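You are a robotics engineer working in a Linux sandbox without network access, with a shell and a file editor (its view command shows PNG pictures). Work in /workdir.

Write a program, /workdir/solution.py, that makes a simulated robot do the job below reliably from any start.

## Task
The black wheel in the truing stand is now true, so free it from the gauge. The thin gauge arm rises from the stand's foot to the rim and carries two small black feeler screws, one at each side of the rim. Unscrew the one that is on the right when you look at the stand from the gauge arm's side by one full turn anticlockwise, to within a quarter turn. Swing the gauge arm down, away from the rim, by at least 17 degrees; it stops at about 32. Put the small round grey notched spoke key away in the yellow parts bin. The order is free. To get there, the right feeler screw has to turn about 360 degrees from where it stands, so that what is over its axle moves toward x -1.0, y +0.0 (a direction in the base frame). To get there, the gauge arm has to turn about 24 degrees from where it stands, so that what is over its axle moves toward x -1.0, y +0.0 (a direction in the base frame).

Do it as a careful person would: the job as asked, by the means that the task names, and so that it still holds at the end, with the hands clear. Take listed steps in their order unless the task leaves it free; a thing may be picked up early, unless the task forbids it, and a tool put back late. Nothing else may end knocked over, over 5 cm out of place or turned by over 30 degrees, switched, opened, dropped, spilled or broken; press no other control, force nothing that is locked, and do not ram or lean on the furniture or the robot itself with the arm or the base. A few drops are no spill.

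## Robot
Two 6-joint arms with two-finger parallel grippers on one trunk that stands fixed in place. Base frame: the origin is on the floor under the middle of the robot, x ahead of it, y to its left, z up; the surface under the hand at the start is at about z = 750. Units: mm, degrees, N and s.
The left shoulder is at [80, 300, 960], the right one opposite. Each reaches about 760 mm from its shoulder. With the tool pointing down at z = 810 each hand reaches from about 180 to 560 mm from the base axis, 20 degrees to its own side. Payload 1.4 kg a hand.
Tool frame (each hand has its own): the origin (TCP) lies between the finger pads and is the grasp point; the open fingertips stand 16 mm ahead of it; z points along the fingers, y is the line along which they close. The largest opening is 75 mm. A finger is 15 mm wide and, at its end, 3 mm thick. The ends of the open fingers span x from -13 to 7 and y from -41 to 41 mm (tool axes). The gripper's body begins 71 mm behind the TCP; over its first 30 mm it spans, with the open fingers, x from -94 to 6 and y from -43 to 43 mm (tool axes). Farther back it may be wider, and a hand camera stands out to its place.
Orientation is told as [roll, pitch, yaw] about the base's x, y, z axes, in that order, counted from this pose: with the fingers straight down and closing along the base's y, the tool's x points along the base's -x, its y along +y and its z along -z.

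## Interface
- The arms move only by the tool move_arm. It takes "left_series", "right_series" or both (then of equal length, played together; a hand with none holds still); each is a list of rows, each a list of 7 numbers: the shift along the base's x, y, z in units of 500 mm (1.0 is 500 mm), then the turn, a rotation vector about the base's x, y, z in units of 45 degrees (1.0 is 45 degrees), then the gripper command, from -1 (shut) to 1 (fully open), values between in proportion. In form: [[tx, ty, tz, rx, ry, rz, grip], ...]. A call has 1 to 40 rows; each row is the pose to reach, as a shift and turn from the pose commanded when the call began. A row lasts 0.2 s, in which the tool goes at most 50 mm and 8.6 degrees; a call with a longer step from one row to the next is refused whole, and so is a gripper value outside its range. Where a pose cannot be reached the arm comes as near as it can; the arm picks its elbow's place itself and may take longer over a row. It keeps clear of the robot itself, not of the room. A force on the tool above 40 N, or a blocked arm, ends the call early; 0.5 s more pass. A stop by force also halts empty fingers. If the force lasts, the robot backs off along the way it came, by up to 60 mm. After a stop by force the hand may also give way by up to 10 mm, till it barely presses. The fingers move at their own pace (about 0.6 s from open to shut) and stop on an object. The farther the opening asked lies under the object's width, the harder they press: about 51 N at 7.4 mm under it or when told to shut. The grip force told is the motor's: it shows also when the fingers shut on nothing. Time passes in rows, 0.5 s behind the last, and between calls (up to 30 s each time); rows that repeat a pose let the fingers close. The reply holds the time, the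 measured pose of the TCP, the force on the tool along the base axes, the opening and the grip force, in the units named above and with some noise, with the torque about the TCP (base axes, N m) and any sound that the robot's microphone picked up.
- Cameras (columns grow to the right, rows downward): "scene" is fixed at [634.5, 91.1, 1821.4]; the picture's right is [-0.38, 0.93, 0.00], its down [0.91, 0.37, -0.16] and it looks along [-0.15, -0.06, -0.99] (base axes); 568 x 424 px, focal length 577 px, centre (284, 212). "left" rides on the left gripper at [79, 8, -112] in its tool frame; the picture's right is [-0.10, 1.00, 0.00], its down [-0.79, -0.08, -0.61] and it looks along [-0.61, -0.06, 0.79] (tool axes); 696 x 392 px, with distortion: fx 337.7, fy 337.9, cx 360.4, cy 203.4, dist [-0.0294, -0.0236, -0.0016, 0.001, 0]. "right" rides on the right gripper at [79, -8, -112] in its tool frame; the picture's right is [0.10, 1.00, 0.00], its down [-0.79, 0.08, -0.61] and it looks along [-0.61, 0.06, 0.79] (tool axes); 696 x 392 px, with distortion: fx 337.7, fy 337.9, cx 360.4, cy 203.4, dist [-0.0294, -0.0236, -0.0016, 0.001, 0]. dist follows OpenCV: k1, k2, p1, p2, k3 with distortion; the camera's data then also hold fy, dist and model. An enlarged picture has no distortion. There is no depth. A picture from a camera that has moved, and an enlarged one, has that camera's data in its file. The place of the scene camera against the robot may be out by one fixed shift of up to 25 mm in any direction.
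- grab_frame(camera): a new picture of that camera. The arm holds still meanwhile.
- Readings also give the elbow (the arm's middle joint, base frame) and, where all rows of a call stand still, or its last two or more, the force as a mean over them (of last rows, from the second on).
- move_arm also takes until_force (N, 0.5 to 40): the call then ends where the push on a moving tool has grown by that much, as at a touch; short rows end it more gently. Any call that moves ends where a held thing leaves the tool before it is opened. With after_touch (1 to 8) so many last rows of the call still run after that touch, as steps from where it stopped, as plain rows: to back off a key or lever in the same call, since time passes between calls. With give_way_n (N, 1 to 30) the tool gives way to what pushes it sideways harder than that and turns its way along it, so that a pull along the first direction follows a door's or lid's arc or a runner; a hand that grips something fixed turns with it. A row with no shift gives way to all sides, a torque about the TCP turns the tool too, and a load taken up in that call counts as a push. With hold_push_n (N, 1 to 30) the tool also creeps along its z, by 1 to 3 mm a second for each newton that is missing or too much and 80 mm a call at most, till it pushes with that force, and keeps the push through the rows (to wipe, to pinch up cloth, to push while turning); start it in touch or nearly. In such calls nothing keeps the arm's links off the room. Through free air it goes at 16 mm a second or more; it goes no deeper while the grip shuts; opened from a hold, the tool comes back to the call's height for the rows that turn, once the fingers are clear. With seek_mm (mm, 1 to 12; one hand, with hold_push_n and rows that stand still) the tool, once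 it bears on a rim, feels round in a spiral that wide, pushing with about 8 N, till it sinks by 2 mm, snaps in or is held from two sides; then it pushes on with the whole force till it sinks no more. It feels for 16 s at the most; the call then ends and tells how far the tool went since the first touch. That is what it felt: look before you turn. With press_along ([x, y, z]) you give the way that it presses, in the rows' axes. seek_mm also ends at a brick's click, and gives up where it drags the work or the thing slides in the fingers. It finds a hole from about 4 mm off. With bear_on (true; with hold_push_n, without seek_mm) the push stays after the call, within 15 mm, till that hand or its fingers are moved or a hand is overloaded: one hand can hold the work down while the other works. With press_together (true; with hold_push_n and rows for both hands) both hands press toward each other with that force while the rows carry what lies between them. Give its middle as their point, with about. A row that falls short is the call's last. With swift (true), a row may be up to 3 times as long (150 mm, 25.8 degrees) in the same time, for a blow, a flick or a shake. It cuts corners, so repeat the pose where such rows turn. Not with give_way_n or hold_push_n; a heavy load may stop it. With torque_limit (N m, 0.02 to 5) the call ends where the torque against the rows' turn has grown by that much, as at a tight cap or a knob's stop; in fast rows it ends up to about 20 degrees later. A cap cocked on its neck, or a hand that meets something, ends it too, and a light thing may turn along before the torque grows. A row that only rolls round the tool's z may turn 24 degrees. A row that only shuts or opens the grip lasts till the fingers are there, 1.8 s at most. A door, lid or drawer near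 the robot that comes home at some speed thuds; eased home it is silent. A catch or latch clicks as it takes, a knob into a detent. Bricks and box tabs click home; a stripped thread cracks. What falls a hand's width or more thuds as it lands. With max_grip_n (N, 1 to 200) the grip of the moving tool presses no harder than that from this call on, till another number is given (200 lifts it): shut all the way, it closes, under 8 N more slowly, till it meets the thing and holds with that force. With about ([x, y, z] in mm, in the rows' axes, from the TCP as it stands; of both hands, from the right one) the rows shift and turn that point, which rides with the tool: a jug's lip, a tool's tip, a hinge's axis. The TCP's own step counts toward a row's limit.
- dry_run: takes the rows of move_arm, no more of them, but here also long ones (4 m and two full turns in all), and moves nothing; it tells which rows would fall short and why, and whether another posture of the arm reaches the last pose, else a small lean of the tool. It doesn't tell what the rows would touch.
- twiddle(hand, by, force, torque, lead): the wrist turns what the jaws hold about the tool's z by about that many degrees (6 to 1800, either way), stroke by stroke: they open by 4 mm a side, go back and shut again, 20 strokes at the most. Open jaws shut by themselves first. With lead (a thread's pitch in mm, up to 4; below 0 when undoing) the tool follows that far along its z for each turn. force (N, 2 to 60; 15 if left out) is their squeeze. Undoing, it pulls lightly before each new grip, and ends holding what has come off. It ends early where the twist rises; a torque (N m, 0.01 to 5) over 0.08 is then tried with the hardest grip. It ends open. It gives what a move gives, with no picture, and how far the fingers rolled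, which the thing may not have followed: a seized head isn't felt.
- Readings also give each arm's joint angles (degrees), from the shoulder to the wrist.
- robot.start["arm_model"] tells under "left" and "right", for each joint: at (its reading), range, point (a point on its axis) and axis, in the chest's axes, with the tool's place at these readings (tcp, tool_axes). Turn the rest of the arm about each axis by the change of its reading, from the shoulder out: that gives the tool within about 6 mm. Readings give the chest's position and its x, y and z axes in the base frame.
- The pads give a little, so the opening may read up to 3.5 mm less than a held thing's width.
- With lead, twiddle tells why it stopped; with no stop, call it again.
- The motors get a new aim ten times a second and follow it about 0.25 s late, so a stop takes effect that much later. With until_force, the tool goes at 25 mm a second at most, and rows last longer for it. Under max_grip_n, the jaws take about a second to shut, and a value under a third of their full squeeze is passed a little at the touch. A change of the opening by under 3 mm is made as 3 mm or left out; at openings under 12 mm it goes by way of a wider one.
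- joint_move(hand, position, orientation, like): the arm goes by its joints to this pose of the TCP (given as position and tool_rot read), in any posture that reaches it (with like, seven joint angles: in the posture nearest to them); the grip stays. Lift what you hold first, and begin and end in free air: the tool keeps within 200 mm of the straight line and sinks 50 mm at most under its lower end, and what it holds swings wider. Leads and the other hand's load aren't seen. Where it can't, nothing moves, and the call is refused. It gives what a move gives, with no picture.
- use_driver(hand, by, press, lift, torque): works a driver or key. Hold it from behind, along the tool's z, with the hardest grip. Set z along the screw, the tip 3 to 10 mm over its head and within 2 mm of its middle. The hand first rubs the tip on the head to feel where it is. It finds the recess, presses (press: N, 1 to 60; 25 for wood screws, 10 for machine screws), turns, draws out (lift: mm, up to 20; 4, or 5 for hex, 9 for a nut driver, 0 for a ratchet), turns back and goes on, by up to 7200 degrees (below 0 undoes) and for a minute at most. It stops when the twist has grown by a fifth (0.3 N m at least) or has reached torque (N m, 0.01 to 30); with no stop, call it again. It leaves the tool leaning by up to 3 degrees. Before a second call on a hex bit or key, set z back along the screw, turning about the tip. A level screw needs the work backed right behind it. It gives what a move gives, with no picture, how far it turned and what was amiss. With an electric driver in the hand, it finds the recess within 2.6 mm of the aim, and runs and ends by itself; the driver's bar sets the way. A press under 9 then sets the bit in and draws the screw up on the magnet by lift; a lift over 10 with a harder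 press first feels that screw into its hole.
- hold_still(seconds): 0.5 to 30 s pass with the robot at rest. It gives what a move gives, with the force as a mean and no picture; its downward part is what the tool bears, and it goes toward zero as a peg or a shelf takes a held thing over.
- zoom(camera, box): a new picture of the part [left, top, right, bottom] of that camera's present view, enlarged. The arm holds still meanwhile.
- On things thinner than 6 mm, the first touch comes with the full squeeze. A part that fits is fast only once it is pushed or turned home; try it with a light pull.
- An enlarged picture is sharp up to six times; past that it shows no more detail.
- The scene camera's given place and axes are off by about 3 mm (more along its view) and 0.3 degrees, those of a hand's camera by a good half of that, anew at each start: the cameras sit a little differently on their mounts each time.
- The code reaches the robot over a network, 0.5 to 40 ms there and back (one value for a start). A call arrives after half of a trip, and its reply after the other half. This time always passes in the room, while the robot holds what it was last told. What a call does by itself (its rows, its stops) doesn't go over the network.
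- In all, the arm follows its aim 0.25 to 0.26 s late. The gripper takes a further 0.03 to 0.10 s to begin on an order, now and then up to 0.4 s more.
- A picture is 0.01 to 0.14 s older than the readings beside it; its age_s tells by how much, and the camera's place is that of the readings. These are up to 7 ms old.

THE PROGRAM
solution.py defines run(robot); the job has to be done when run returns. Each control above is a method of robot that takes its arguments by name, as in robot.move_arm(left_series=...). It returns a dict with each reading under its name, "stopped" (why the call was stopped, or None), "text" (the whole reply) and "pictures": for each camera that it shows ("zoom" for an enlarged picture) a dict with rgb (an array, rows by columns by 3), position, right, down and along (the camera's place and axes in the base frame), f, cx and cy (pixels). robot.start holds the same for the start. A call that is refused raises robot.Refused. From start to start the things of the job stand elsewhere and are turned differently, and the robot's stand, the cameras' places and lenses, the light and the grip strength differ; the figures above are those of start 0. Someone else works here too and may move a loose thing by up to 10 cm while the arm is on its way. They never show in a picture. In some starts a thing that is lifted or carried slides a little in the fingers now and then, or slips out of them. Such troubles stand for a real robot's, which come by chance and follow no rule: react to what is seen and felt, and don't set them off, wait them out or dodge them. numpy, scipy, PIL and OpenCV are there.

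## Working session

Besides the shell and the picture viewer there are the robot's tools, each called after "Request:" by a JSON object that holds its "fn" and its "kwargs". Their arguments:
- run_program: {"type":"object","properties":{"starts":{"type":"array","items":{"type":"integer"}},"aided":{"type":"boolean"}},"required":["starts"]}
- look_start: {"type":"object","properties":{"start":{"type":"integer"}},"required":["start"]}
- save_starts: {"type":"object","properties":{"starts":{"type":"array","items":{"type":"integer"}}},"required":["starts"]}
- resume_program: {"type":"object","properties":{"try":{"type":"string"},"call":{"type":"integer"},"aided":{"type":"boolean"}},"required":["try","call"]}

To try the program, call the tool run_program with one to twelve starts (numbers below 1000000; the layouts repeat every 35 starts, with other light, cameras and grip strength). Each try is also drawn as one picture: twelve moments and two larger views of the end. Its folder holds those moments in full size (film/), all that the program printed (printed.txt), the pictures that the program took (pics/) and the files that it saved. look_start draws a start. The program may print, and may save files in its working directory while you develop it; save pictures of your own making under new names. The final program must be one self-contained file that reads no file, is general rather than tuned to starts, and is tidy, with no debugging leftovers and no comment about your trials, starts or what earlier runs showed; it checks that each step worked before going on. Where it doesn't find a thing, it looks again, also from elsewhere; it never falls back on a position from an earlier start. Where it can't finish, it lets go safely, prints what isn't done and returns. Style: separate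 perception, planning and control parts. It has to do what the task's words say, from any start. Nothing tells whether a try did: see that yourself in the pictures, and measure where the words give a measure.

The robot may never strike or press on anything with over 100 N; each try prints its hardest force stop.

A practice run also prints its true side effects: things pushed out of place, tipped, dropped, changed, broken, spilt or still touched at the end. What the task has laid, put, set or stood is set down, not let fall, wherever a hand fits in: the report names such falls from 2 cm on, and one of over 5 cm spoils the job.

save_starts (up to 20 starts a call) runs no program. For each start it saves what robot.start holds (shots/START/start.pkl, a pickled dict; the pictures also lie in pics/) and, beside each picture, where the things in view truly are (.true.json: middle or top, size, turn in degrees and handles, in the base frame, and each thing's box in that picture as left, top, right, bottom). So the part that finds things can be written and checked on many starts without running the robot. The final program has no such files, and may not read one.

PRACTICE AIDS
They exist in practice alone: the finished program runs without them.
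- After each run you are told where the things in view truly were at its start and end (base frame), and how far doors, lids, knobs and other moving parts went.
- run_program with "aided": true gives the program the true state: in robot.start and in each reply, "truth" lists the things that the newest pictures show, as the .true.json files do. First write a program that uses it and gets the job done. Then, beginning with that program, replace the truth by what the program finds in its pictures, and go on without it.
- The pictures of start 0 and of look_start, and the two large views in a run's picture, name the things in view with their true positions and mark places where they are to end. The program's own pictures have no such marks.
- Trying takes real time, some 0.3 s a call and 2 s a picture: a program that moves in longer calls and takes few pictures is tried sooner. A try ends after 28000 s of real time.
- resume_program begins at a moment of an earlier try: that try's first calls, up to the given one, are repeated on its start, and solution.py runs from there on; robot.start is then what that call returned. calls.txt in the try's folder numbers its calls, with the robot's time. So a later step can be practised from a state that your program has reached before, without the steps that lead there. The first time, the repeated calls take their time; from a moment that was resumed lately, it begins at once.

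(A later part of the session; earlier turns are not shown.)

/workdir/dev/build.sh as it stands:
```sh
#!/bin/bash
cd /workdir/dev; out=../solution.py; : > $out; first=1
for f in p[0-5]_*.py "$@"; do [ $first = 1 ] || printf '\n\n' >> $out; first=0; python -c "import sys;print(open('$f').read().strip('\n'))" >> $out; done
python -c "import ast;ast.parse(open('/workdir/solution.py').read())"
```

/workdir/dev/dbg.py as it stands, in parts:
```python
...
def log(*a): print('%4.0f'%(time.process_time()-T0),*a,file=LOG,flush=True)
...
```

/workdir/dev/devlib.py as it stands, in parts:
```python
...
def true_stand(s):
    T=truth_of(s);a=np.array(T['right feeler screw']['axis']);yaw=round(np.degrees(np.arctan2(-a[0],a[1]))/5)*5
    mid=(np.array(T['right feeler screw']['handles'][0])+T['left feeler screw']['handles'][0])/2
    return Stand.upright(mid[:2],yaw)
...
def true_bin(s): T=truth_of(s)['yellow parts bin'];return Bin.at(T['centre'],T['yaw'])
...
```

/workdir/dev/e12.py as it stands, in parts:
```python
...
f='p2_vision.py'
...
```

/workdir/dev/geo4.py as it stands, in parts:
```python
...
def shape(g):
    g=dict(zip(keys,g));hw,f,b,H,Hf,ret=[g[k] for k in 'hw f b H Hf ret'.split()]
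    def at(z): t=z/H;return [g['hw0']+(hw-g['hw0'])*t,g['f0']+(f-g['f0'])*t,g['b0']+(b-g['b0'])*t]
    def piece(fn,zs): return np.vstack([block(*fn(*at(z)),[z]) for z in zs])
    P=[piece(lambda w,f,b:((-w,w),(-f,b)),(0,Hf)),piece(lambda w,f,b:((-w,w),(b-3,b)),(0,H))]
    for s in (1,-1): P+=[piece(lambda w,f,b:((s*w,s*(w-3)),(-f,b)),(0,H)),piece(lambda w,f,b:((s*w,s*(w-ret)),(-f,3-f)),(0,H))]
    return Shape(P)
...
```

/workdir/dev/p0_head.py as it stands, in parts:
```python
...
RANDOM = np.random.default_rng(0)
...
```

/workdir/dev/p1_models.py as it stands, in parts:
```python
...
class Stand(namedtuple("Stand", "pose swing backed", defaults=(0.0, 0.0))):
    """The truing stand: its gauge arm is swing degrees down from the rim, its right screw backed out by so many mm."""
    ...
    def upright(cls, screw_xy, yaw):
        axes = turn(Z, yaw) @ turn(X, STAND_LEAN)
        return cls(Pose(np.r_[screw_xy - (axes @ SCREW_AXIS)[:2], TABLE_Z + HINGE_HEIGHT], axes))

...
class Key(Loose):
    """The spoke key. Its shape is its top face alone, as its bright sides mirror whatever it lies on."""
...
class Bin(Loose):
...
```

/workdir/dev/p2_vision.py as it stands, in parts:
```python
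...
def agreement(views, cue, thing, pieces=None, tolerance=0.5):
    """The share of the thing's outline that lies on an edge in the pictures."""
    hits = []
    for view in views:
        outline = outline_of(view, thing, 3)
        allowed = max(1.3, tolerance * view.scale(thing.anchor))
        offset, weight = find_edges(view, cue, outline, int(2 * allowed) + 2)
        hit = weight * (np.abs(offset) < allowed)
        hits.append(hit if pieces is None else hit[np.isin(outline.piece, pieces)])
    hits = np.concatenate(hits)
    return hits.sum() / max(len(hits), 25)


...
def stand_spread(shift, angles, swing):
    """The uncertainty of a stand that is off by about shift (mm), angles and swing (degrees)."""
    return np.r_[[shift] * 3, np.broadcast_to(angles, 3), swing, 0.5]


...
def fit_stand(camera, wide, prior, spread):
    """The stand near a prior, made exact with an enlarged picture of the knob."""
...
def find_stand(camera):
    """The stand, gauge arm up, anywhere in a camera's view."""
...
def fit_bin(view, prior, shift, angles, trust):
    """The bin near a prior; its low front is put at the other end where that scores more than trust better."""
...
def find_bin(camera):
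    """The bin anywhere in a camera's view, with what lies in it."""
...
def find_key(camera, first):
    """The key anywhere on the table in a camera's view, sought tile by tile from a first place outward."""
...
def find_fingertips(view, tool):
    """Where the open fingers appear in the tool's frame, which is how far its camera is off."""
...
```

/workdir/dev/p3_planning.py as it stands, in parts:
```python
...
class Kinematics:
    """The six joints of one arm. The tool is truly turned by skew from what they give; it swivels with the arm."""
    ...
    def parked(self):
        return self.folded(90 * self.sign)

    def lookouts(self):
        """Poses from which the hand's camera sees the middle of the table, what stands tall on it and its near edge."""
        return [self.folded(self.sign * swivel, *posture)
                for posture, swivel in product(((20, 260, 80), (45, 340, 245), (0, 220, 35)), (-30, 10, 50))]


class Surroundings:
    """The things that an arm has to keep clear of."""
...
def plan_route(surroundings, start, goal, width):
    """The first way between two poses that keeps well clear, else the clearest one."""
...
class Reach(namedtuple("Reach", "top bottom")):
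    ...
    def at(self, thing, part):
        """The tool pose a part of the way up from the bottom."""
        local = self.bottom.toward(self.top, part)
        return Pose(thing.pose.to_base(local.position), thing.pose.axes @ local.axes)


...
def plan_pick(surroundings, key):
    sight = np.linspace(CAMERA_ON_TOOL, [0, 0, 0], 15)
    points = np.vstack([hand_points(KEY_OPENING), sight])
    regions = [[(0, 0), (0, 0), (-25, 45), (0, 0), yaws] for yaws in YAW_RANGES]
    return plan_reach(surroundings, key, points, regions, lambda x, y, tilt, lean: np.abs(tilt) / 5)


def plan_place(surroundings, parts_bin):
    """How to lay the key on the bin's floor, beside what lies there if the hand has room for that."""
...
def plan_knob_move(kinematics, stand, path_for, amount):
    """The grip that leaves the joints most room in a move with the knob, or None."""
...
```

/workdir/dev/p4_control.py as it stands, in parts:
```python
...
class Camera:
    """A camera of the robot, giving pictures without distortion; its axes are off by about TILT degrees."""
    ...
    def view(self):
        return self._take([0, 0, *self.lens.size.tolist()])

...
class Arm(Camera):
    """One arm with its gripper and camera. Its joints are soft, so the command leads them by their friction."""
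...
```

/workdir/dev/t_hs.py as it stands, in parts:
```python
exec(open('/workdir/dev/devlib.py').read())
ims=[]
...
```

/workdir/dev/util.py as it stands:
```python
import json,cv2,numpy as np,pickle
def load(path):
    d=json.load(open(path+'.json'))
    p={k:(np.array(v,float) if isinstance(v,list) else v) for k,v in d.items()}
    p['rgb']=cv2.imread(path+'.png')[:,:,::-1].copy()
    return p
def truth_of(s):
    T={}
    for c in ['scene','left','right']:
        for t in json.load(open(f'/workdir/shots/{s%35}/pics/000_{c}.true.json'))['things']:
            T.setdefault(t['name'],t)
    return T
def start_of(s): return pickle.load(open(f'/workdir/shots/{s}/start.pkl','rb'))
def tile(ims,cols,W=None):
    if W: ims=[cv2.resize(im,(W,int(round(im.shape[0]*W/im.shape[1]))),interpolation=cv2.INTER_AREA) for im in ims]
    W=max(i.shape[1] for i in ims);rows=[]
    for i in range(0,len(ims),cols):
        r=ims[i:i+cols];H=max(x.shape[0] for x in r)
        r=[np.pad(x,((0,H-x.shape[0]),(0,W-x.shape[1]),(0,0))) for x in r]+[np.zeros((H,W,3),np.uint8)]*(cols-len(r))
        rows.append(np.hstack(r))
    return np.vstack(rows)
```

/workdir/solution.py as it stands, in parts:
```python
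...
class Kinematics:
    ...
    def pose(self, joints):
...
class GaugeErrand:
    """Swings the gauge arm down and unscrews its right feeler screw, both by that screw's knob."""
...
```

```bash
cd /workdir/dev; cat > t_degen.py <<'E'
exec(open('/workdir/dev/devlib.py').read())
import warnings,traceback
kin=Kinematics(1);st,b=true_stand(0),true_bin(0);S=Surroundings(kin,[st,b])
def T(name,f):
    t=time.time()
    try: print(name,'->',str(f())[:80],'%.0fs'%(time.time()-t))
    except Exception as e: print(name,'EXC',repr(e));traceback.print_exc(limit=-2)
T('pick far',lambda:plan_pick(S,Key.at(np.array([1300.,0,750]))))
T('place far',lambda:plan_place(S,Bin.at(np.array([1300.,0]))))
T('knob far',lambda:plan_knob_move(kin,Stand.upright(np.array([1400.,0]),0),swing_path,24))
T('route none',lambda:len(plan_route(Surroundings(kin,[None,None]),kin.parked(),kin.lookouts()[3],75)))
start=pickle.load(open('/workdir/shots/0/start.pkl','rb'))
for cam in ('scene','left'):
  for kind in ('blank','noise','black','yellow'):
    class R:
        def zoom(s,camera,box):
            p=dict(start['pictures'][camera]);sh=np.shape(p['rgb']);k=sh[1]/(box[2]-box[0])
            p['rgb']={'blank':np.full(sh,128,np.uint8),'black':np.zeros(sh,np.uint8),'noise':cv2.resize(RANDOM.integers(0,255,(40,50,3)).astype(np.uint8),sh[1::-1]),'yellow':np.full(sh,(200,170,30),np.uint8)}[kind]
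            p['f']*=k;p['cx']=(p['cx']-box[0])*k;p['cy']=(p['cy']-box[1])*k;return {'pictures':{'zoom':p}}
    r=R();r.start=start;c=Camera(r,'scene') if cam=='scene' else Arm(r,'left',1)
    T(f'{cam} {kind} bin',lambda:find_bin(c));T(' stand',lambda:find_stand(c));T(' key',lambda:find_key(c,b.anchor))
    T(' fitbin',lambda:fit_bin(c.view(),b,16,4,.015).score);T(' fitstand',lambda:fit_stand(c,c.view(),st,stand_spread(5,2,2)).score)
    if cam=='left': T(' tips',lambda:find_fingertips(c.view(),c.pose))
E
timeout 570 python t_degen.py 2>&1 | paste -sd' ' | fold -w 220
```

```text
pick far -> None 0s place far -> None 1s knob far -> None 0s route none -> 21 0s scene blank bin -> None 0s  stand -> None 0s  key -> None 1s  fitbin -> -0.0009922369527592073 0s  fitstand -> 0.0 1s scene noise bin -> No
ne 0s  stand -> None 10s  key -> None 2s  fitbin -> -0.0009922421032861086 0s  fitstand -> 0.0 1s scene black bin -> None 0s  stand -> None 0s  key -> None 1s  fitbin -> -0.0009922380869294165 0s  fitstand -> 0.0 1s scen
e yellow bin -> None 0s  stand -> None 0s  key -> None 1s  fitbin -> -0.0009922432724505453 0s  fitstand -> 0.0 1s left blank bin -> None 0s  stand -> None 8s  key -> None 0s  fitbin -> -0.0005632583305572641 0s  fitstan
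d -> 0.0 0s  tips -> [0. 0. 0.] 0s left noise bin -> None 0s  stand -> None 8s  key -> None 1s  fitbin -> 0.045711181696585654 0s  fitstand -> 0.0 0s  tips -> [0. 0. 0.] 0s left black bin -> None 0s  stand -> None 8s  ke
y -> None 0s  fitbin -> -0.0005778776421513204 0s  fitstand -> 0.0 0s  tips -> [0. 0. 0.] 0s left yellow bin -> None 0s  stand -> None 9s  key -> None 1s  fitbin -> -0.0005780521382526988 0s  fitstand -> 0.0 0s  tips -> 
[0. 0. 0.] 0s
```

Request:
{"fn": "run_program", "kwargs": {"starts": [210,211,212,213,215,217,218,221,224,226,227,228]}}

```text
start 210: the program ran to its end; ended at 187 s after 142 calls; force stops 0; side effects: none; picture: runs/025_start210/film.png
truly, at the start (base frame, mm): right feeler screw middle [664.0, -7.0, 1020.0], turned to -0.0 degrees (shut 2160.0, open -1440.0); gauge arm middle [737.0, 53.0, 916.0], turned to 0.5 degrees (shut 0.0, open 32.0); round spoke key middle [521.0, 135.0, 753.0], turned 52.0 degrees; yellow parts bin middle [595.0, 295.0, 812.0], turned -94.0 degrees; axle washer middle [594.0, 283.0, 755.0], turned -94.0 degrees; axle washer middle [631.0, 304.0, 755.0], turned -94.0 degrees; axle washer middle [643.0, 261.0, 755.0], turned -94.0 degrees; axle washer middle [662.0, 325.0, 755.0], turned -94.0 degrees; left feeler screw middle [663.0, 87.0, 1025.0], turned to 0.0 degrees (shut 2160.0, open -1440.0); narrow clear bag middle [745.0, 176.0, 772.0]; spoke nipple middle [702.0, 44.0, 981.0], turned to -15.0 degrees (shut 720.0, open -900.0); thick cardboard core middle [799.0, -210.0, 787.0], turned -90.0 degrees
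truly, at the end (base frame, mm): right feeler screw middle [607.0, -3.0, 940.0], turned to -367.1 degrees (shut 2160.0, open -1440.0); gauge arm middle [715.0, 56.0, 872.0], turned to 22.9 degrees (shut 0.0, open 32.0); round spoke key middle [535.0, 299.0, 757.0], turned 70.0 degrees; yellow parts bin middle [595.0, 295.0, 812.0], turned -94.0 degrees
truly, parts that move: right feeler screw turns from 2160 (shut) to -1440 (open) degrees: -0 at the start, -367.1 to 0.3 on the way, -367.1 at the end; gauge arm turns from 0 (shut) to 32 (open) degrees: 0.5 at the start, 0.5 to 23.6 on the way, 22.9 at the end; left feeler screw turns from 2160 (shut) to -1440 (open) degrees: 0 at the start, 0 to 0 on the way, 0 at the end; spoke nipple turns from 720 (shut) to -900 (open) degrees: -15 at the start, -15 to -15 on the way, -15 at the end; spoke nipple turns from 720 (shut) to -900 (open) degrees: 0 at the start, 0 to 0 on the way, 0 at the end; spoke nipple turns from 720 (shut) to -900 (open) degrees: -15 at the start, -15 to -15 on the way, -15 at the end; spoke nipple turns from 720 (shut) to -900 (open) degrees: 0 at the start, 0 to 0 on the way, 0 at the end; spoke nipple turns from 720 (shut) to -900 (open) degrees: 0 at the start, 0 to 0 on the way, 0 at the end

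start 211: the program ran to its end; ended at 205 s after 149 calls; force stops 0; side effects: none; picture: runs/025_start211/film.png
truly, at the start (base frame, mm): right feeler screw middle [664.0, -57.0, 1020.0], turned to -0.0 degrees (shut 2160.0, open -1440.0); gauge arm middle [737.0, 3.0, 916.0], turned to 0.5 degrees (shut 0.0, open 32.0); round spoke key middle [593.0, 134.0, 753.0], turned 44.0 degrees; yellow parts bin middle [630.0, 280.0, 812.0], turned -90.0 degrees; axle washer middle [630.0, 268.0, 755.0], turned -90.0 degrees; axle washer middle [665.0, 292.0, 755.0], turned -90.0 degrees; axle washer middle [680.0, 250.0, 755.0], turned -90.0 degrees; axle washer middle [695.0, 315.0, 755.0], turned -90.0 degrees; left feeler screw middle [663.0, 37.0, 1025.0], turned to 0.0 degrees (shut 2160.0, open -1440.0); narrow clear bag middle [744.0, 126.0, 772.0]; thick cardboard core middle [799.0, -260.0, 787.0], turned -90.0 degrees; spoke nipple middle [732.0, -8.0, 950.0], turned to -190.0 degrees (shut 720.0, open -900.0)
truly, at the end (base frame, mm): right feeler screw middle [600.0, -55.0, 930.0], turned to -358.7 degrees (shut 2160.0, open -1440.0); gauge arm middle [711.0, 4.0, 866.0], turned to 25.3 degrees (shut 0.0, open 32.0); round spoke key middle [571.0, 278.0, 757.0], turned 176.0 degrees; yellow parts bin middle [630.0, 280.0, 812.0], turned -90.0 degrees
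truly, parts that move: right feeler screw turns from 2160 (shut) to -1440 (open) degrees: -0 at the start, -358.7 to 0.3 on the way, -358.7 at the end; gauge arm turns from 0 (shut) to 32 (open) degrees: 0.5 at the start, 0.5 to 25.4 on the way, 25.3 at the end; left feeler screw turns from 2160 (shut) to -1440 (open) degrees: 0 at the start, 0 to 0 on the way, 0 at the end; spoke nipple turns from 720 (shut) to -900 (open) degrees: -190 at the start, -190 to -190 on the way, -190 at the end; spoke nipple turns from 720 (shut) to -900 (open) degrees: 0 at the start, 0 to 0 on the way, 0 at the end; spoke nipple turns from 720 (shut) to -900 (open) degrees: 0 at the start, 0 to 0 on the way, 0 at the end; spoke nipple turns from 720 (shut) to -900 (open) degrees: -190 at the start, -190 to -190 on the way, -190 at the end; left feeler tip slides from 6 (shut) to -4 (open) mm: 0 at the start, 0 to 0 on the way, 0 at the end

start 212: the program ran to its end; ended at 184 s after 153 calls; force stops 0; side effects: none; picture: runs/025_start212/film.png
truly, at the start (base frame, mm): right feeler screw middle [545.0, 394.0, 1020.0], turned to -0.0 degrees (shut 2160.0, open -1440.0); gauge arm middle [554.0, 488.0, 916.0], turned to 0.5 degrees (shut 0.0, open 32.0); round spoke key middle [250.0, 393.0, 753.0], turned 67.0 degrees; yellow parts bin middle [243.0, 595.0, 813.0], turned -51.0 degrees; axle washer middle [251.0, 586.0, 756.0], turned -51.0 degrees; axle washer middle [263.0, 626.0, 756.0], turned -51.0 degrees; axle washer middle [272.0, 663.0, 755.0], turned -51.0 degrees; axle washer middle [302.0, 603.0, 756.0], turned -51.0 degrees; narrow clear bag middle [472.0, 580.0, 772.0]; left feeler screw middle [478.0, 460.0, 1025.0], turned to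 0.0 degrees (shut 2160.0, open -1440.0); purple hanger packet middle [422.0, 847.0, 758.0], turned -129.0 degrees; left handwheel middle [541.0, 669.0, 1106.0], turned to 0.0 degrees (shut 540.0, open -5400.0); truing stand middle [641.0, 589.0, 937.0], turned -45.0 degrees
truly, at the end (base frame, mm): right feeler screw middle [508.0, 357.0, 945.0], turned to -358.8 degrees (shut 2160.0, open -1440.0); gauge arm middle [540.0, 474.0, 875.0], turned to 21.6 degrees (shut 0.0, open 32.0); round spoke key middle [203.0, 558.0, 757.0], turned 85.0 degrees; yellow parts bin middle [244.0, 595.0, 812.0], turned -51.0 degrees; axle washer middle [251.0, 586.0, 755.0], turned -51.0 degrees; axle washer middle [263.0, 626.0, 755.0], turned -51.0 degrees; axle washer middle [272.0, 663.0, 755.0], turned -51.0 degrees; axle washer middle [302.0, 603.0, 755.0], turned -51.0 degrees; left feeler screw middle [440.0, 423.0, 950.0], turned to 0.0 degrees (shut 2160.0, open -1440.0)
truly, parts that move: right feeler screw turns from 2160 (shut) to -1440 (open) degrees: -0 at the start, -358.8 to -0 on the way, -358.8 at the end; gauge arm turns from 0 (shut) to 32 (open) degrees: 0.5 at the start, 0.5 to 21.6 on the way, 21.6 at the end; left feeler screw turns from 2160 (shut) to -1440 (open) degrees: 0 at the start, 0 to 0 on the way, 0 at the end; left handwheel turns from 540 (shut) to -5400 (open) degrees: 0 at the start, 0 to 0 on the way, 0 at the end; left axle cup slides from 3 (shut) to -30 (open) mm: 0 at the start, 0 to 0 on the way, 0 at the end; spoke nipple turns from 720 (shut) to -900 (open) degrees: -360 at the start, -360 to -360 on the way, -360 at the end; spoke nipple turns from 720 (shut) to -900 (open) degrees: -35 at the start, -35 to -35 on the way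, -35 at the end; right axle cup slides from 12 (shut) to -18 (open) mm: -0 at the start, -0 to -0 on the way, -0 at the end

start 213: the program ran to its end; ended at 208 s after 144 calls; force stops 0; side effects: none; picture: runs/025_start213/film.png
truly, at the start (base frame, mm): right feeler screw middle [664.0, -57.0, 1020.0], turned to -0.0 degrees (shut 2160.0, open -1440.0); gauge arm middle [737.0, 3.0, 916.0], turned to 0.5 degrees (shut 0.0, open 32.0); round spoke key middle [570.0, 100.0, 753.0], turned 69.0 degrees; yellow parts bin middle [607.0, 276.0, 812.0], turned 17.0 degrees; axle washer middle [555.0, 328.0, 755.0], turned 17.0 degrees; axle washer middle [621.0, 333.0, 755.0], turned 17.0 degrees; left feeler screw middle [663.0, 37.0, 1025.0], turned to 0.0 degrees (shut 2160.0, open -1440.0); narrow clear bag middle [744.0, 126.0, 772.0]; thick cardboard core middle [799.0, -260.0, 787.0], turned -90.0 degrees; spoke nipple middle [680.0, -11.0, 1019.0], turned to -40.0 degrees (shut 720.0, open -900.0); spoke nipple middle [702.0, -6.0, 981.0], turned to -15.0 degrees (shut 720.0, open -900.0)
truly, at the end (base frame, mm): right feeler screw middle [600.0, -56.0, 935.0], turned to -349.4 degrees (shut 2160.0, open -1440.0); gauge arm middle [709.0, 3.0, 869.0], turned to 24.1 degrees (shut 0.0, open 32.0); round spoke key middle [642.0, 240.0, 757.0], turned -42.0 degrees; yellow parts bin middle [607.0, 276.0, 812.0], turned 17.0 degrees
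truly, parts that move: right feeler screw turns from 2160 (shut) to -1440 (open) degrees: -0 at the start, -349.4 to 2.2 on the way, -349.4 at the end; gauge arm turns from 0 (shut) to 32 (open) degrees: 0.5 at the start, 0.5 to 24.3 on the way, 24.1 at the end; left feeler screw turns from 2160 (shut) to -1440 (open) degrees: 0 at the start, 0 to 0 on the way, 0 at the end; spoke nipple turns from 720 (shut) to -900 (open) degrees: -40 at the start, -40 to -40 on the way, -40 at the end; spoke nipple turns from 720 (shut) to -900 (open) degrees: -15 at the start, -15 to -15 on the way, -15 at the end; spoke nipple turns from 720 (shut) to -900 (open) degrees: 0 at the start, 0 to 0 on the way, 0 at the end; spoke nipple turns from 720 (shut) to -900 (open) degrees: 0 at the start, 0 to 0 on the way, 0 at the end; spoke nipple turns from 720 (shut) to -900 (open) degrees: 0 at the start, 0 to 0 on the way, 0 at the end

start 215: the program ran to its end; ended at 190 s after 157 calls; force stops 0; side effects: none; picture: runs/025_start215/film.png
truly, at the start (base frame, mm): right feeler screw middle [614.0, -7.0, 1020.0], turned to -0.0 degrees (shut 2160.0, open -1440.0); gauge arm middle [687.0, 53.0, 916.0], turned to 0.5 degrees (shut 0.0, open 32.0); round spoke key middle [424.0, 136.0, 753.0], turned 36.0 degrees; yellow parts bin middle [540.0, 360.0, 812.0], turned -88.0 degrees; axle washer middle [540.0, 348.0, 755.0], turned -88.0 degrees; axle washer middle [575.0, 373.0, 755.0], turned -88.0 degrees; axle washer middle [591.0, 331.0, 755.0], turned -88.0 degrees; axle washer middle [604.0, 397.0, 755.0], turned -88.0 degrees; left feeler screw middle [613.0, 87.0, 1025.0], turned to 0.0 degrees (shut 2160.0, open -1440.0); narrow clear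 bag middle [694.0, 176.0, 772.0]; spoke nipple middle [652.0, 44.0, 981.0], turned to -15.0 degrees (shut 720.0, open -900.0); thick cardboard core middle [749.0, -210.0, 787.0], turned -90.0 degrees; spoke nipple middle [682.0, 42.0, 950.0], turned to -190.0 degrees (shut 720.0, open -900.0)
truly, at the end (base frame, mm): gauge arm middle [661.0, 53.0, 871.0], turned to 23.1 degrees (shut 0.0, open 32.0); round spoke key middle [484.0, 359.0, 757.0], turned 50.0 degrees; yellow parts bin middle [540.0, 360.0, 812.0], turned -88.0 degrees
truly, parts that move: right feeler screw turns from 2160 (shut) to -1440 (open) degrees: -0 at the start, -357.3 to 0.5 on the way, -357.3 at the end; gauge arm turns from 0 (shut) to 32 (open) degrees: 0.5 at the start, 0.5 to 23.1 on the way, 23.1 at the end; left feeler screw turns from 2160 (shut) to -1440 (open) degrees: 0 at the start, 0 to 0 on the way, 0 at the end; spoke nipple turns from 720 (shut) to -900 (open) degrees: -15 at the start, -15 to -15 on the way, -15 at the end; spoke nipple turns from 720 (shut) to -900 (open) degrees: -190 at the start, -190 to -190 on the way, -190 at the end; spoke nipple turns from 720 (shut) to -900 (open) degrees: 0 at the start, 0 to 0 on the way, 0 at the end; spoke nipple turns from 720 (shut) to -900 (open) degrees: 0 at the start, 0 to 0 on the way, 0 at the end; spoke nipple turns from 720 (shut) to -900 (open) degrees: 0 at the start, 0 to 0 on the way, 0 at the end

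start 217: the program ran to its end; ended at 288 s after 939 calls; force stops 0; side effects: none; picture: runs/025_start217/film.png
truly, at the start (base frame, mm): gauge arm middle [687.0, 53.0, 916.0], turned to 0.5 degrees (shut 0.0, open 32.0); round spoke key middle [419.0, 144.0, 753.0], turned -142.0 degrees; yellow parts bin middle [556.0, 321.0, 812.0], turned -83.0 degrees; axle washer middle [557.0, 309.0, 755.0], turned -83.0 degrees; axle washer middle [589.0, 337.0, 755.0], turned -83.0 degrees; axle washer middle [609.0, 297.0, 755.0], turned -83.0 degrees; axle washer middle [617.0, 363.0, 755.0], turned -83.0 degrees; left feeler screw middle [613.0, 87.0, 1025.0], turned to 0.0 degrees (shut 2160.0, open -1440.0); narrow clear bag middle [694.0, 176.0, 772.0]; spoke nipple middle [652.0, 44.0, 981.0], turned to -15.0 degrees (shut 720.0, open -900.0); thick cardboard core middle [749.0, -210.0, 787.0], turned -90.0 degrees
truly, at the end (base frame, mm): right feeler screw middle [555.0, -3.0, 936.0], turned to -360.3 degrees (shut 2160.0, open -1440.0); gauge arm middle [664.0, 56.0, 870.0], turned to 23.8 degrees (shut 0.0, open 32.0); round spoke key middle [178.0, 52.0, 49.0], turned -154.0 degrees; yellow parts bin middle [556.0, 321.0, 812.0], turned -83.0 degrees
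truly, parts that move: gauge arm turns from 0 (shut) to 32 (open) degrees: 0.5 at the start, 0.5 to 24 on the way, 23.8 at the end; left feeler screw turns from 2160 (shut) to -1440 (open) degrees: 0 at the start, 0 to 0 on the way, 0 at the end; spoke nipple turns from 720 (shut) to -900 (open) degrees: -15 at the start, -40 to 0 on the way, -15 at the end; spoke nipple turns from 720 (shut) to -900 (open) degrees: 0 at the start, 0 to 0 on the way, 0 at the end; spoke nipple turns from 720 (shut) to -900 (open) degrees: 0 at the start, 0 to 0 on the way, 0 at the end; spoke nipple turns from 720 (shut) to -900 (open) degrees: -15 at the start, -15 to -15 on the way, -15 at the end; spoke nipple turns from 720 (shut) to -900 (open) degrees: 0 at the start, 0 to 0 on the way, 0 at the end; spoke nipple turns from 720 (shut) to -900 (open) degrees: 0 at the start, 0 to 0 on the way, 0 at the end
Not done: the spoke key is not put away (the spoke key is nowhere to be seen)

start 218: the program ran to its end; ended at 190 s after 143 calls; force stops 0; side effects: none; picture: runs/025_start218/film.png
truly, at the start (base frame, mm): right feeler screw middle [664.0, -107.0, 1020.0], turned to -0.0 degrees (shut 2160.0, open -1440.0); gauge arm middle [737.0, -47.0, 916.0], turned to 0.5 degrees (shut 0.0, open 32.0); round spoke key middle [482.0, 82.0, 753.0], turned -75.0 degrees; yellow parts bin middle [611.0, 266.0, 812.0], turned -96.0 degrees; axle washer middle [610.0, 254.0, 755.0], turned -96.0 degrees; axle washer middle [647.0, 274.0, 755.0], turned -96.0 degrees; axle washer middle [658.0, 231.0, 755.0], turned -96.0 degrees; axle washer middle [679.0, 294.0, 755.0], turned -96.0 degrees; spoke nipple middle [702.0, -56.0, 981.0], turned to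 -15.0 degrees (shut 720.0, open -900.0); thick cardboard core middle [799.0, -310.0, 787.0], turned -90.0 degrees; left feeler screw middle [663.0, -13.0, 1025.0], turned to 0.0 degrees (shut 2160.0, open -1440.0); narrow clear bag middle [744.0, 76.0, 772.0]
truly, at the end (base frame, mm): right feeler screw middle [603.0, -103.0, 932.0], turned to -356.4 degrees (shut 2160.0, open -1440.0); gauge arm middle [713.0, -44.0, 868.0], turned to 24.8 degrees (shut 0.0, open 32.0); round spoke key middle [552.0, 271.0, 757.0], turned -51.0 degrees; yellow parts bin middle [611.0, 266.0, 812.0], turned -96.0 degrees
truly, parts that move: right feeler screw turns from 2160 (shut) to -1440 (open) degrees: -0 at the start, -356.4 to 2.4 on the way, -356.4 at the end; gauge arm turns from 0 (shut) to 32 (open) degrees: 0.5 at the start, 0.4 to 24.8 on the way, 24.8 at the end; spoke nipple turns from 720 (shut) to -900 (open) degrees: -15 at the start, -15 to -15 on the way, -15 at the end; left feeler screw turns from 2160 (shut) to -1440 (open) degrees: 0 at the start, 0 to 0 on the way, 0 at the end; spoke nipple turns from 720 (shut) to -900 (open) degrees: 0 at the start, 0 to 0 on the way, 0 at the end; spoke nipple turns from 720 (shut) to -900 (open) degrees: 0 at the start, 0 to 0 on the way, 0 at the end; spoke nipple turns from 720 (shut) to -900 (open) degrees: -15 at the start, -15 to -15 on the way, -15 at the end; spoke nipple turns from 720 (shut) to -900 (open) degrees: 0 at the start, 0 to 0 on the way, 0 at the end

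start 221: the program ran to its end; ended at 202 s after 153 calls; force stops 0; side effects: none; picture: runs/025_start221/film.png
truly, at the start (base frame, mm): right feeler screw middle [664.0, -57.0, 1020.0], turned to -0.0 degrees (shut 2160.0, open -1440.0); gauge arm middle [737.0, 3.0, 916.0], turned to 0.5 degrees (shut 0.0, open 32.0); round spoke key middle [572.0, 201.0, 753.0], turned 45.0 degrees; yellow parts bin middle [587.0, 349.0, 812.0], turned -97.0 degrees; axle washer middle [586.0, 337.0, 755.0], turned -97.0 degrees; axle washer middle [623.0, 357.0, 755.0], turned -97.0 degrees; axle washer middle [633.0, 313.0, 755.0], turned -97.0 degrees; axle washer middle [656.0, 376.0, 755.0], turned -97.0 degrees; left feeler screw middle [663.0, 37.0, 1025.0], turned to 0.0 degrees (shut 2160.0, open -1440.0); narrow clear bag middle [744.0, 126.0, 772.0]; thick cardboard core middle [799.0, -260.0, 787.0], turned -90.0 degrees; spoke nipple middle [702.0, -6.0, 981.0], turned to -15.0 degrees (shut 720.0, open -900.0)
truly, at the end (base frame, mm): right feeler screw middle [604.0, -55.0, 937.0], turned to -352.1 degrees (shut 2160.0, open -1440.0); gauge arm middle [712.0, 4.0, 870.0], turned to 23.5 degrees (shut 0.0, open 32.0); round spoke key middle [530.0, 354.0, 757.0], turned 162.0 degrees; yellow parts bin middle [587.0, 349.0, 812.0], turned -97.0 degrees
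truly, parts that move: right feeler screw turns from 2160 (shut) to -1440 (open) degrees: -0 at the start, -352.1 to 0.9 on the way, -352.1 at the end; gauge arm turns from 0 (shut) to 32 (open) degrees: 0.5 at the start, 0.5 to 23.5 on the way, 23.5 at the end; left feeler screw turns from 2160 (shut) to -1440 (open) degrees: 0 at the start, 0 to 0 on the way, 0 at the end; spoke nipple turns from 720 (shut) to -900 (open) degrees: -15 at the start, -15 to -15 on the way, -15 at the end; spoke nipple turns from 720 (shut) to -900 (open) degrees: 0 at the start, 0 to 0 on the way, 0 at the end; spoke nipple turns from 720 (shut) to -900 (open) degrees: 0 at the start, 0 to 0 on the way, 0 at the end; spoke nipple turns from 720 (shut) to -900 (open) degrees: -15 at the start, -15 to -15 on the way, -15 at the end; spoke nipple turns from 720 (shut) to -900 (open) degrees: 0 at the start, 0 to 0 on the way, 0 at the end

start 224: the program ran to its end; ended at 210 s after 165 calls; force stops 0; side effects: none; picture: runs/025_start224/film.png
truly, at the start (base frame, mm): right feeler screw middle [664.0, -107.0, 1020.0], turned to -0.0 degrees (shut 2160.0, open -1440.0); gauge arm middle [737.0, -47.0, 916.0], turned to 0.5 degrees (shut 0.0, open 32.0); round spoke key middle [490.0, 42.0, 753.0], turned 129.0 degrees; yellow parts bin middle [608.0, 243.0, 812.0], turned -112.0 degrees; axle washer middle [604.0, 232.0, 755.0], turned -112.0 degrees; axle washer middle [645.0, 241.0, 755.0], turned -112.0 degrees; axle washer middle [644.0, 197.0, 755.0], turned -112.0 degrees; axle washer middle [681.0, 252.0, 755.0], turned -112.0 degrees; spoke nipple middle [680.0, -61.0, 1019.0], turned to -40.0 degrees (shut 720.0, open -900.0); left feeler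 screw middle [663.0, -13.0, 1025.0], turned to 0.0 degrees (shut 2160.0, open -1440.0); thick cardboard core middle [799.0, -310.0, 787.0], turned -90.0 degrees; narrow clear bag middle [744.0, 76.0, 772.0]
truly, at the end (base frame, mm): right feeler screw middle [601.0, -106.0, 938.0], turned to -361.4 degrees (shut 2160.0, open -1440.0); gauge arm middle [710.0, -47.0, 871.0], turned to 23.3 degrees (shut 0.0, open 32.0); round spoke key middle [561.0, 261.0, 757.0], turned 151.0 degrees; yellow parts bin middle [608.0, 243.0, 812.0], turned -112.0 degrees
truly, parts that move: right feeler screw turns from 2160 (shut) to -1440 (open) degrees: -0 at the start, -361.4 to -0 on the way, -361.4 at the end; gauge arm turns from 0 (shut) to 32 (open) degrees: 0.5 at the start, 0.5 to 23.3 on the way, 23.3 at the end; spoke nipple turns from 720 (shut) to -900 (open) degrees: -40 at the start, -40 to -40 on the way, -40 at the end; left feeler screw turns from 2160 (shut) to -1440 (open) degrees: 0 at the start, 0 to 0 on the way, 0 at the end; spoke nipple turns from 720 (shut) to -900 (open) degrees: -40 at the start, -40 to -40 on the way, -40 at the end; spoke nipple turns from 720 (shut) to -900 (open) degrees: 0 at the start, 0 to 0 on the way, 0 at the end; spoke nipple turns from 720 (shut) to -900 (open) degrees: 0 at the start, 0 to 0 on the way, 0 at the end; left handwheel turns from 540 (shut) to -5400 (open) degrees: 0 at the start, 0 to 0 on the way, 0 at the end

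start 226: the program ran to its end; ended at 228 s after 171 calls; force stops 0; side effects: none; picture: runs/025_start226/film.png
truly, at the start (base frame, mm): right feeler screw middle [614.0, -7.0, 1020.0], turned to -0.0 degrees (shut 2160.0, open -1440.0); gauge arm middle [687.0, 53.0, 916.0], turned to 0.5 degrees (shut 0.0, open 32.0); round spoke key middle [531.0, 141.0, 753.0], turned 134.0 degrees; yellow parts bin middle [568.0, 363.0, 812.0], turned -102.0 degrees; axle washer middle [566.0, 351.0, 755.0], turned -102.0 degrees; axle washer middle [611.0, 324.0, 755.0], turned -102.0 degrees; axle washer middle [605.0, 368.0, 755.0], turned -102.0 degrees; axle washer middle [639.0, 384.0, 755.0], turned -102.0 degrees; left feeler screw middle [613.0, 87.0, 1025.0], turned to 0.0 degrees (shut 2160.0, open -1440.0); narrow clear bag middle [694.0, 176.0, 772.0]; spoke nipple middle [652.0, 44.0, 981.0], turned to -15.0 degrees (shut 720.0, open -900.0); thick cardboard core middle [749.0, -210.0, 787.0], turned -90.0 degrees; spoke nipple middle [682.0, 42.0, 950.0], turned to -190.0 degrees (shut 720.0, open -900.0)
truly, at the end (base frame, mm): right feeler screw middle [558.0, -6.0, 943.0], turned to -365.3 degrees (shut 2160.0, open -1440.0); gauge arm middle [665.0, 54.0, 873.0], turned to 22.1 degrees (shut 0.0, open 32.0); round spoke key middle [509.0, 375.0, 757.0], turned 38.0 degrees; yellow parts bin middle [568.0, 363.0, 812.0], turned -102.0 degrees
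truly, parts that move: right feeler screw turns from 2160 (shut) to -1440 (open) degrees: -0 at the start, -365.3 to 1.6 on the way, -365.3 at the end; gauge arm turns from 0 (shut) to 32 (open) degrees: 0.5 at the start, 0.5 to 22.1 on the way, 22.1 at the end; left feeler screw turns from 2160 (shut) to -1440 (open) degrees: 0 at the start, 0 to 0 on the way, 0 at the end; spoke nipple turns from 720 (shut) to -900 (open) degrees: -15 at the start, -15 to -15 on the way, -15 at the end; spoke nipple turns from 720 (shut) to -900 (open) degrees: -190 at the start, -190 to -190 on the way, -190 at the end; spoke nipple turns from 720 (shut) to -900 (open) degrees: 0 at the start, 0 to 0 on the way, 0 at the end; spoke nipple turns from 720 (shut) to -900 (open) degrees: 0 at the start, 0 to 0 on the way, 0 at the end; spoke nipple turns from 720 (shut) to -900 (open) degrees: 0 at the start, 0 to 0 on the way, 0 at the end

start 227: the program ran to its end; ended at 201 s after 153 calls; force stops 0; side effects: none; picture: runs/025_start227/film.png
truly, at the start (base frame, mm): right feeler screw middle [714.0, -57.0, 1020.0], turned to -0.0 degrees (shut 2160.0, open -1440.0); gauge arm middle [787.0, 3.0, 916.0], turned to 0.5 degrees (shut 0.0, open 32.0); round spoke key middle [545.0, 121.0, 753.0], turned -154.0 degrees; yellow parts bin middle [639.0, 320.0, 812.0], turned 65.0 degrees; axle washer middle [565.0, 316.0, 755.0], turned 65.0 degrees; axle washer middle [602.0, 324.0, 755.0], turned 65.0 degrees; axle washer middle [607.0, 369.0, 755.0], turned 65.0 degrees; axle washer middle [644.0, 331.0, 755.0], turned 65.0 degrees; left feeler screw middle [713.0, 37.0, 1025.0], turned to 0.0 degrees (shut 2160.0, open -1440.0); narrow clear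 bag middle [794.0, 126.0, 772.0]
truly, at the end (base frame, mm): right feeler screw middle [655.0, -54.0, 938.0], turned to -367.5 degrees (shut 2160.0, open -1440.0); gauge arm middle [763.0, 5.0, 871.0], turned to 23.4 degrees (shut 0.0, open 32.0); round spoke key middle [719.0, 281.0, 757.0], turned -157.0 degrees; yellow parts bin middle [639.0, 320.0, 812.0], turned 65.0 degrees
truly, parts that move: right feeler screw turns from 2160 (shut) to -1440 (open) degrees: -0 at the start, -367.5 to 0.8 on the way, -367.5 at the end; gauge arm turns from 0 (shut) to 32 (open) degrees: 0.5 at the start, 0.5 to 23.5 on the way, 23.4 at the end; left feeler screw turns from 2160 (shut) to -1440 (open) degrees: 0 at the start, 0 to 0 on the way, 0 at the end; spoke nipple turns from 720 (shut) to -900 (open) degrees: 0 at the start, -40 to 0 on the way, -40 at the end; spoke nipple turns from 720 (shut) to -900 (open) degrees: 0 at the start, 0 to 0 on the way, 0 at the end; spoke nipple turns from 720 (shut) to -900 (open) degrees: 0 at the start, 0 to 0 on the way, 0 at the end; left handwheel turns from 540 (shut) to -5400 (open) degrees: 0 at the start, 0 to 0 on the way, 0 at the end; left axle cup slides from 3 (shut) to -30 (open) mm: 0 at the start, 0 to 0 on the way, 0 at the end

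start 228: the program ran to its end; ended at 197 s after 170 calls; force stops 0; side effects: none; picture: runs/025_start228/film.png
truly, at the start (base frame, mm): right feeler screw middle [614.0, -107.0, 1020.0], turned to -0.0 degrees (shut 2160.0, open -1440.0); gauge arm middle [687.0, -47.0, 916.0], turned to 0.5 degrees (shut 0.0, open 32.0); round spoke key middle [435.0, 41.0, 753.0], turned -153.0 degrees; yellow parts bin middle [580.0, 230.0, 812.0], turned -90.0 degrees; axle washer middle [580.0, 218.0, 755.0], turned -90.0 degrees; axle washer middle [615.0, 242.0, 755.0], turned -90.0 degrees; axle washer middle [645.0, 265.0, 755.0], turned -90.0 degrees; axle washer middle [630.0, 200.0, 755.0], turned -90.0 degrees; thick cardboard core middle [749.0, -310.0, 787.0], turned -90.0 degrees; spoke nipple middle [652.0, -56.0, 981.0], turned to -15.0 degrees (shut 720.0, open -900.0); narrow clear bag middle [694.0, 76.0, 772.0]; left feeler screw middle [613.0, -13.0, 1025.0], turned to 0.0 degrees (shut 2160.0, open -1440.0); spoke nipple middle [718.0, -54.0, 926.0], turned to -55.0 degrees (shut 720.0, open -900.0); spoke nipple middle [758.0, -57.0, 911.0], turned to -30.0 degrees (shut 720.0, open -900.0)
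truly, at the end (base frame, mm): right feeler screw middle [553.0, -103.0, 933.0], turned to -351.2 degrees (shut 2160.0, open -1440.0); gauge arm middle [663.0, -44.0, 868.0], turned to 24.7 degrees (shut 0.0, open 32.0); round spoke key middle [514.0, 229.0, 757.0], turned -118.0 degrees; yellow parts bin middle [580.0, 230.0, 812.0], turned -90.0 degrees
truly, parts that move: right feeler screw turns from 2160 (shut) to -1440 (open) degrees: -0 at the start, -351.2 to 0.2 on the way, -351.2 at the end; gauge arm turns from 0 (shut) to 32 (open) degrees: 0.5 at the start, 0.5 to 24.7 on the way, 24.7 at the end; spoke nipple turns from 720 (shut) to -900 (open) degrees: -15 at the start, -15 to -15 on the way, -15 at the end; left feeler screw turns from 2160 (shut) to -1440 (open) degrees: 0 at the start, 0 to 0 on the way, 0 at the end; spoke nipple turns from 720 (shut) to -900 (open) degrees: -55 at the start, -55 to -55 on the way, -55 at the end; spoke nipple turns from 720 (shut) to -900 (open) degrees: -30 at the start, -30 to -30 on the way, -30 at the end; spoke nipple turns from 720 (shut) to -900 (open) degrees: 0 at the start, 0 to 0 on the way, 0 at the end; spoke nipple turns from 720 (shut) to -900 (open) degrees: 0 at the start, 0 to 0 on the way, 0 at the end
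```

```bash
cd /workdir/runs/025_start217; head -60 calls.txt | paste -sd'|' | fold -w 200; ls film; ls pics | grep png | sort -n | head -24 | paste -sd' '
```

```text
1 0.0 s zoom|2 0.1 s zoom|3 1.8 s move_arm|4 3.5 s joint_move|5 5.2 s move_arm|6 7.0 s joint_move|7 7.0 s zoom|8 7.9 s zoom|9 8.3 s zoom|10 9.0 s zoom|11 10.6 s zoom|12 12.1 s zoom|13 13.7 s zoom|14 1
5.3 s zoom|15 16.9 s zoom|16 16.9 s zoom|17 17.8 s zoom|18 17.8 s zoom|19 17.9 s zoom|20 18.0 s zoom|21 18.0 s zoom|22 18.1 s zoom|23 18.1 s zoom|24 18.2 s zoom|25 18.2 s zoom|26 18.3 s zoom|27 18.4 s
 zoom|28 19.9 s move_arm|29 26.1 s move_arm|30 26.1 s zoom|31 26.2 s zoom|32 27.2 s move_arm|33 28.7 s move_arm|34 28.7 s zoom|35 28.7 s zoom|36 30.1 s move_arm|37 30.1 s zoom|38 30.1 s zoom|39 32.7 s
 move_arm|40 37.8 s move_arm|41 38.5 s joint_move|42 38.5 s zoom|43 38.6 s zoom|44 39.1 s zoom|45 39.1 s zoom|46 39.2 s zoom|47 39.2 s zoom|48 39.3 s zoom|49 39.3 s zoom|50 39.4 s zoom|51 39.4 s zoom|
52 39.5 s zoom|53 39.5 s zoom|54 39.6 s zoom|55 39.6 s zoom|56 39.7 s zoom|57 39.7 s zoom|58 39.8 s zoom|59 39.8 s zoom|60 39.9 s zoom
00_0s.png
01_17s.png
02_38s.png
03_67s.png
04_86s.png
05_101s.png
06_119s.png
07_139s.png
08_164s.png
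09_208s.png
10_249s.png
11_288s.png
000_left.png 000_right.png 000_scene.png 001_zoom.png 002_zoom.png 008_zoom.png 009_zoom.png 010_zoom.png 011_zoom.png 012_zoom.png 014_zoom.png 015_zoom.png 016_zoom.png 017_zoom.png 019_zoom.png 020_zoom.png 021_zoom.png 022_zoom.png 023_zoom.png 024_zoom.png 025_zoom.png 026_zoom.png 027_zoom.png 028_zoom.png
```

View /workdir/runs/025_start217/film.png

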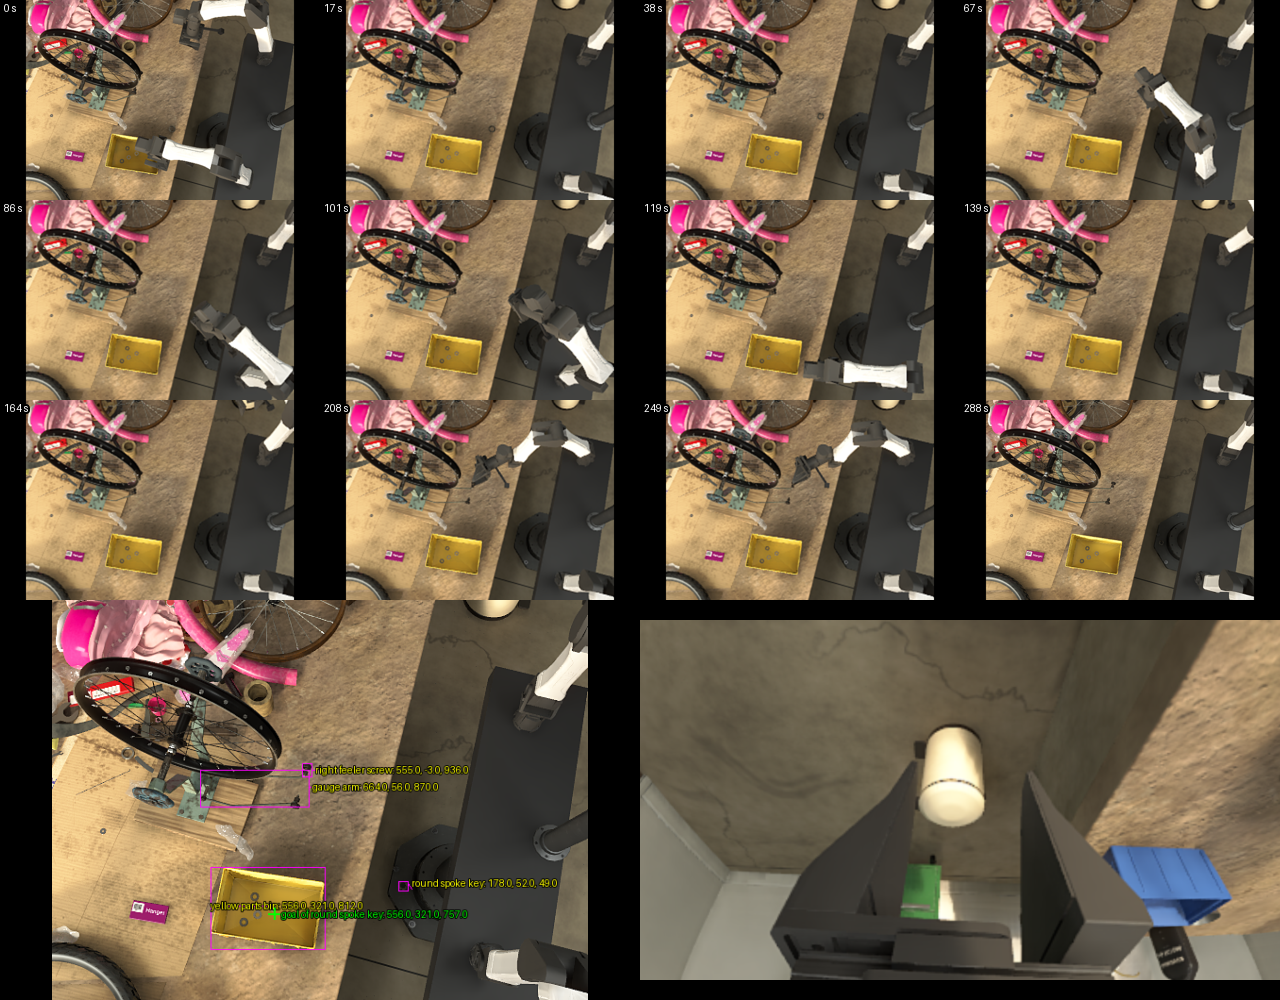

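```bash
cd /workdir/dev; cp ../solution.py old/solution_v25.py; cat > x_keyonly.py <<'E'
_play0=Arm._play
def _pl(self,commands):
    try: _play0(self,commands)
    except Trouble as e:
        log('STOP',self.reply['text'][:400].replace('\n',' | '),'at',self.pose.position);raise
Arm._play=_pl
GaugeErrand.attempt=lambda self:None
Kinematics.lookouts=lambda self:[]
E
./build.sh dbg.py x_keyonly.py
```

```text
(no output)
```

Request:
{"fn": "run_program", "kwargs": {"starts": [217]}}

```text
start 217: the program ran to its end; ended at 79 s after 73 calls; force stops 0; side effects: none; picture: runs/026_start217/film.png
truly, at the start (base frame, mm): gauge arm middle [687.0, 53.0, 916.0], turned to 0.5 degrees (shut 0.0, open 32.0); round spoke key middle [419.0, 144.0, 753.0], turned -142.0 degrees; yellow parts bin middle [556.0, 321.0, 812.0], turned -83.0 degrees; axle washer middle [557.0, 309.0, 755.0], turned -83.0 degrees; axle washer middle [589.0, 337.0, 755.0], turned -83.0 degrees; axle washer middle [609.0, 297.0, 755.0], turned -83.0 degrees; axle washer middle [617.0, 363.0, 755.0], turned -83.0 degrees; left feeler screw middle [613.0, 87.0, 1025.0], turned to 0.0 degrees (shut 2160.0, open -1440.0); narrow clear bag middle [694.0, 176.0, 772.0]; spoke nipple middle [652.0, 44.0, 981.0], turned to -15.0 degrees (shut 720.0, open -900.0); thick cardboard core middle [749.0, -210.0, 787.0], turned -90.0 degrees
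truly, at the end (base frame, mm): gauge arm middle [687.0, 53.0, 916.0], turned to 0.5 degrees (shut 0.0, open 32.0); round spoke key middle [493.0, 313.0, 757.0], turned -107.0 degrees; yellow parts bin middle [556.0, 321.0, 812.0], turned -83.0 degrees
truly, parts that move: gauge arm turns from 0 (shut) to 32 (open) degrees: 0.5 at the start, 0.5 to 0.5 on the way, 0.5 at the end; left feeler screw turns from 2160 (shut) to -1440 (open) degrees: 0 at the start, 0 to 0 on the way, 0 at the end; spoke nipple turns from 720 (shut) to -900 (open) degrees: -15 at the start, -15 to -15 on the way, -15 at the end; spoke nipple turns from 720 (shut) to -900 (open) degrees: 0 at the start, 0 to 0 on the way, 0 at the end; spoke nipple turns from 720 (shut) to -900 (open) degrees: 0 at the start, 0 to 0 on the way, 0 at the end; spoke nipple turns from 720 (shut) to -900 (open) degrees: -15 at the start, -15 to -15 on the way, -15 at the end; spoke nipple turns from 720 (shut) to -900 (open) degrees: 0 at the start, 0 to 0 on the way, 0 at the end; spoke nipple turns from 720 (shut) to -900 (open) degrees: 0 at the start, 0 to 0 on the way, 0 at the end
pics 34 cpu 22 []
```

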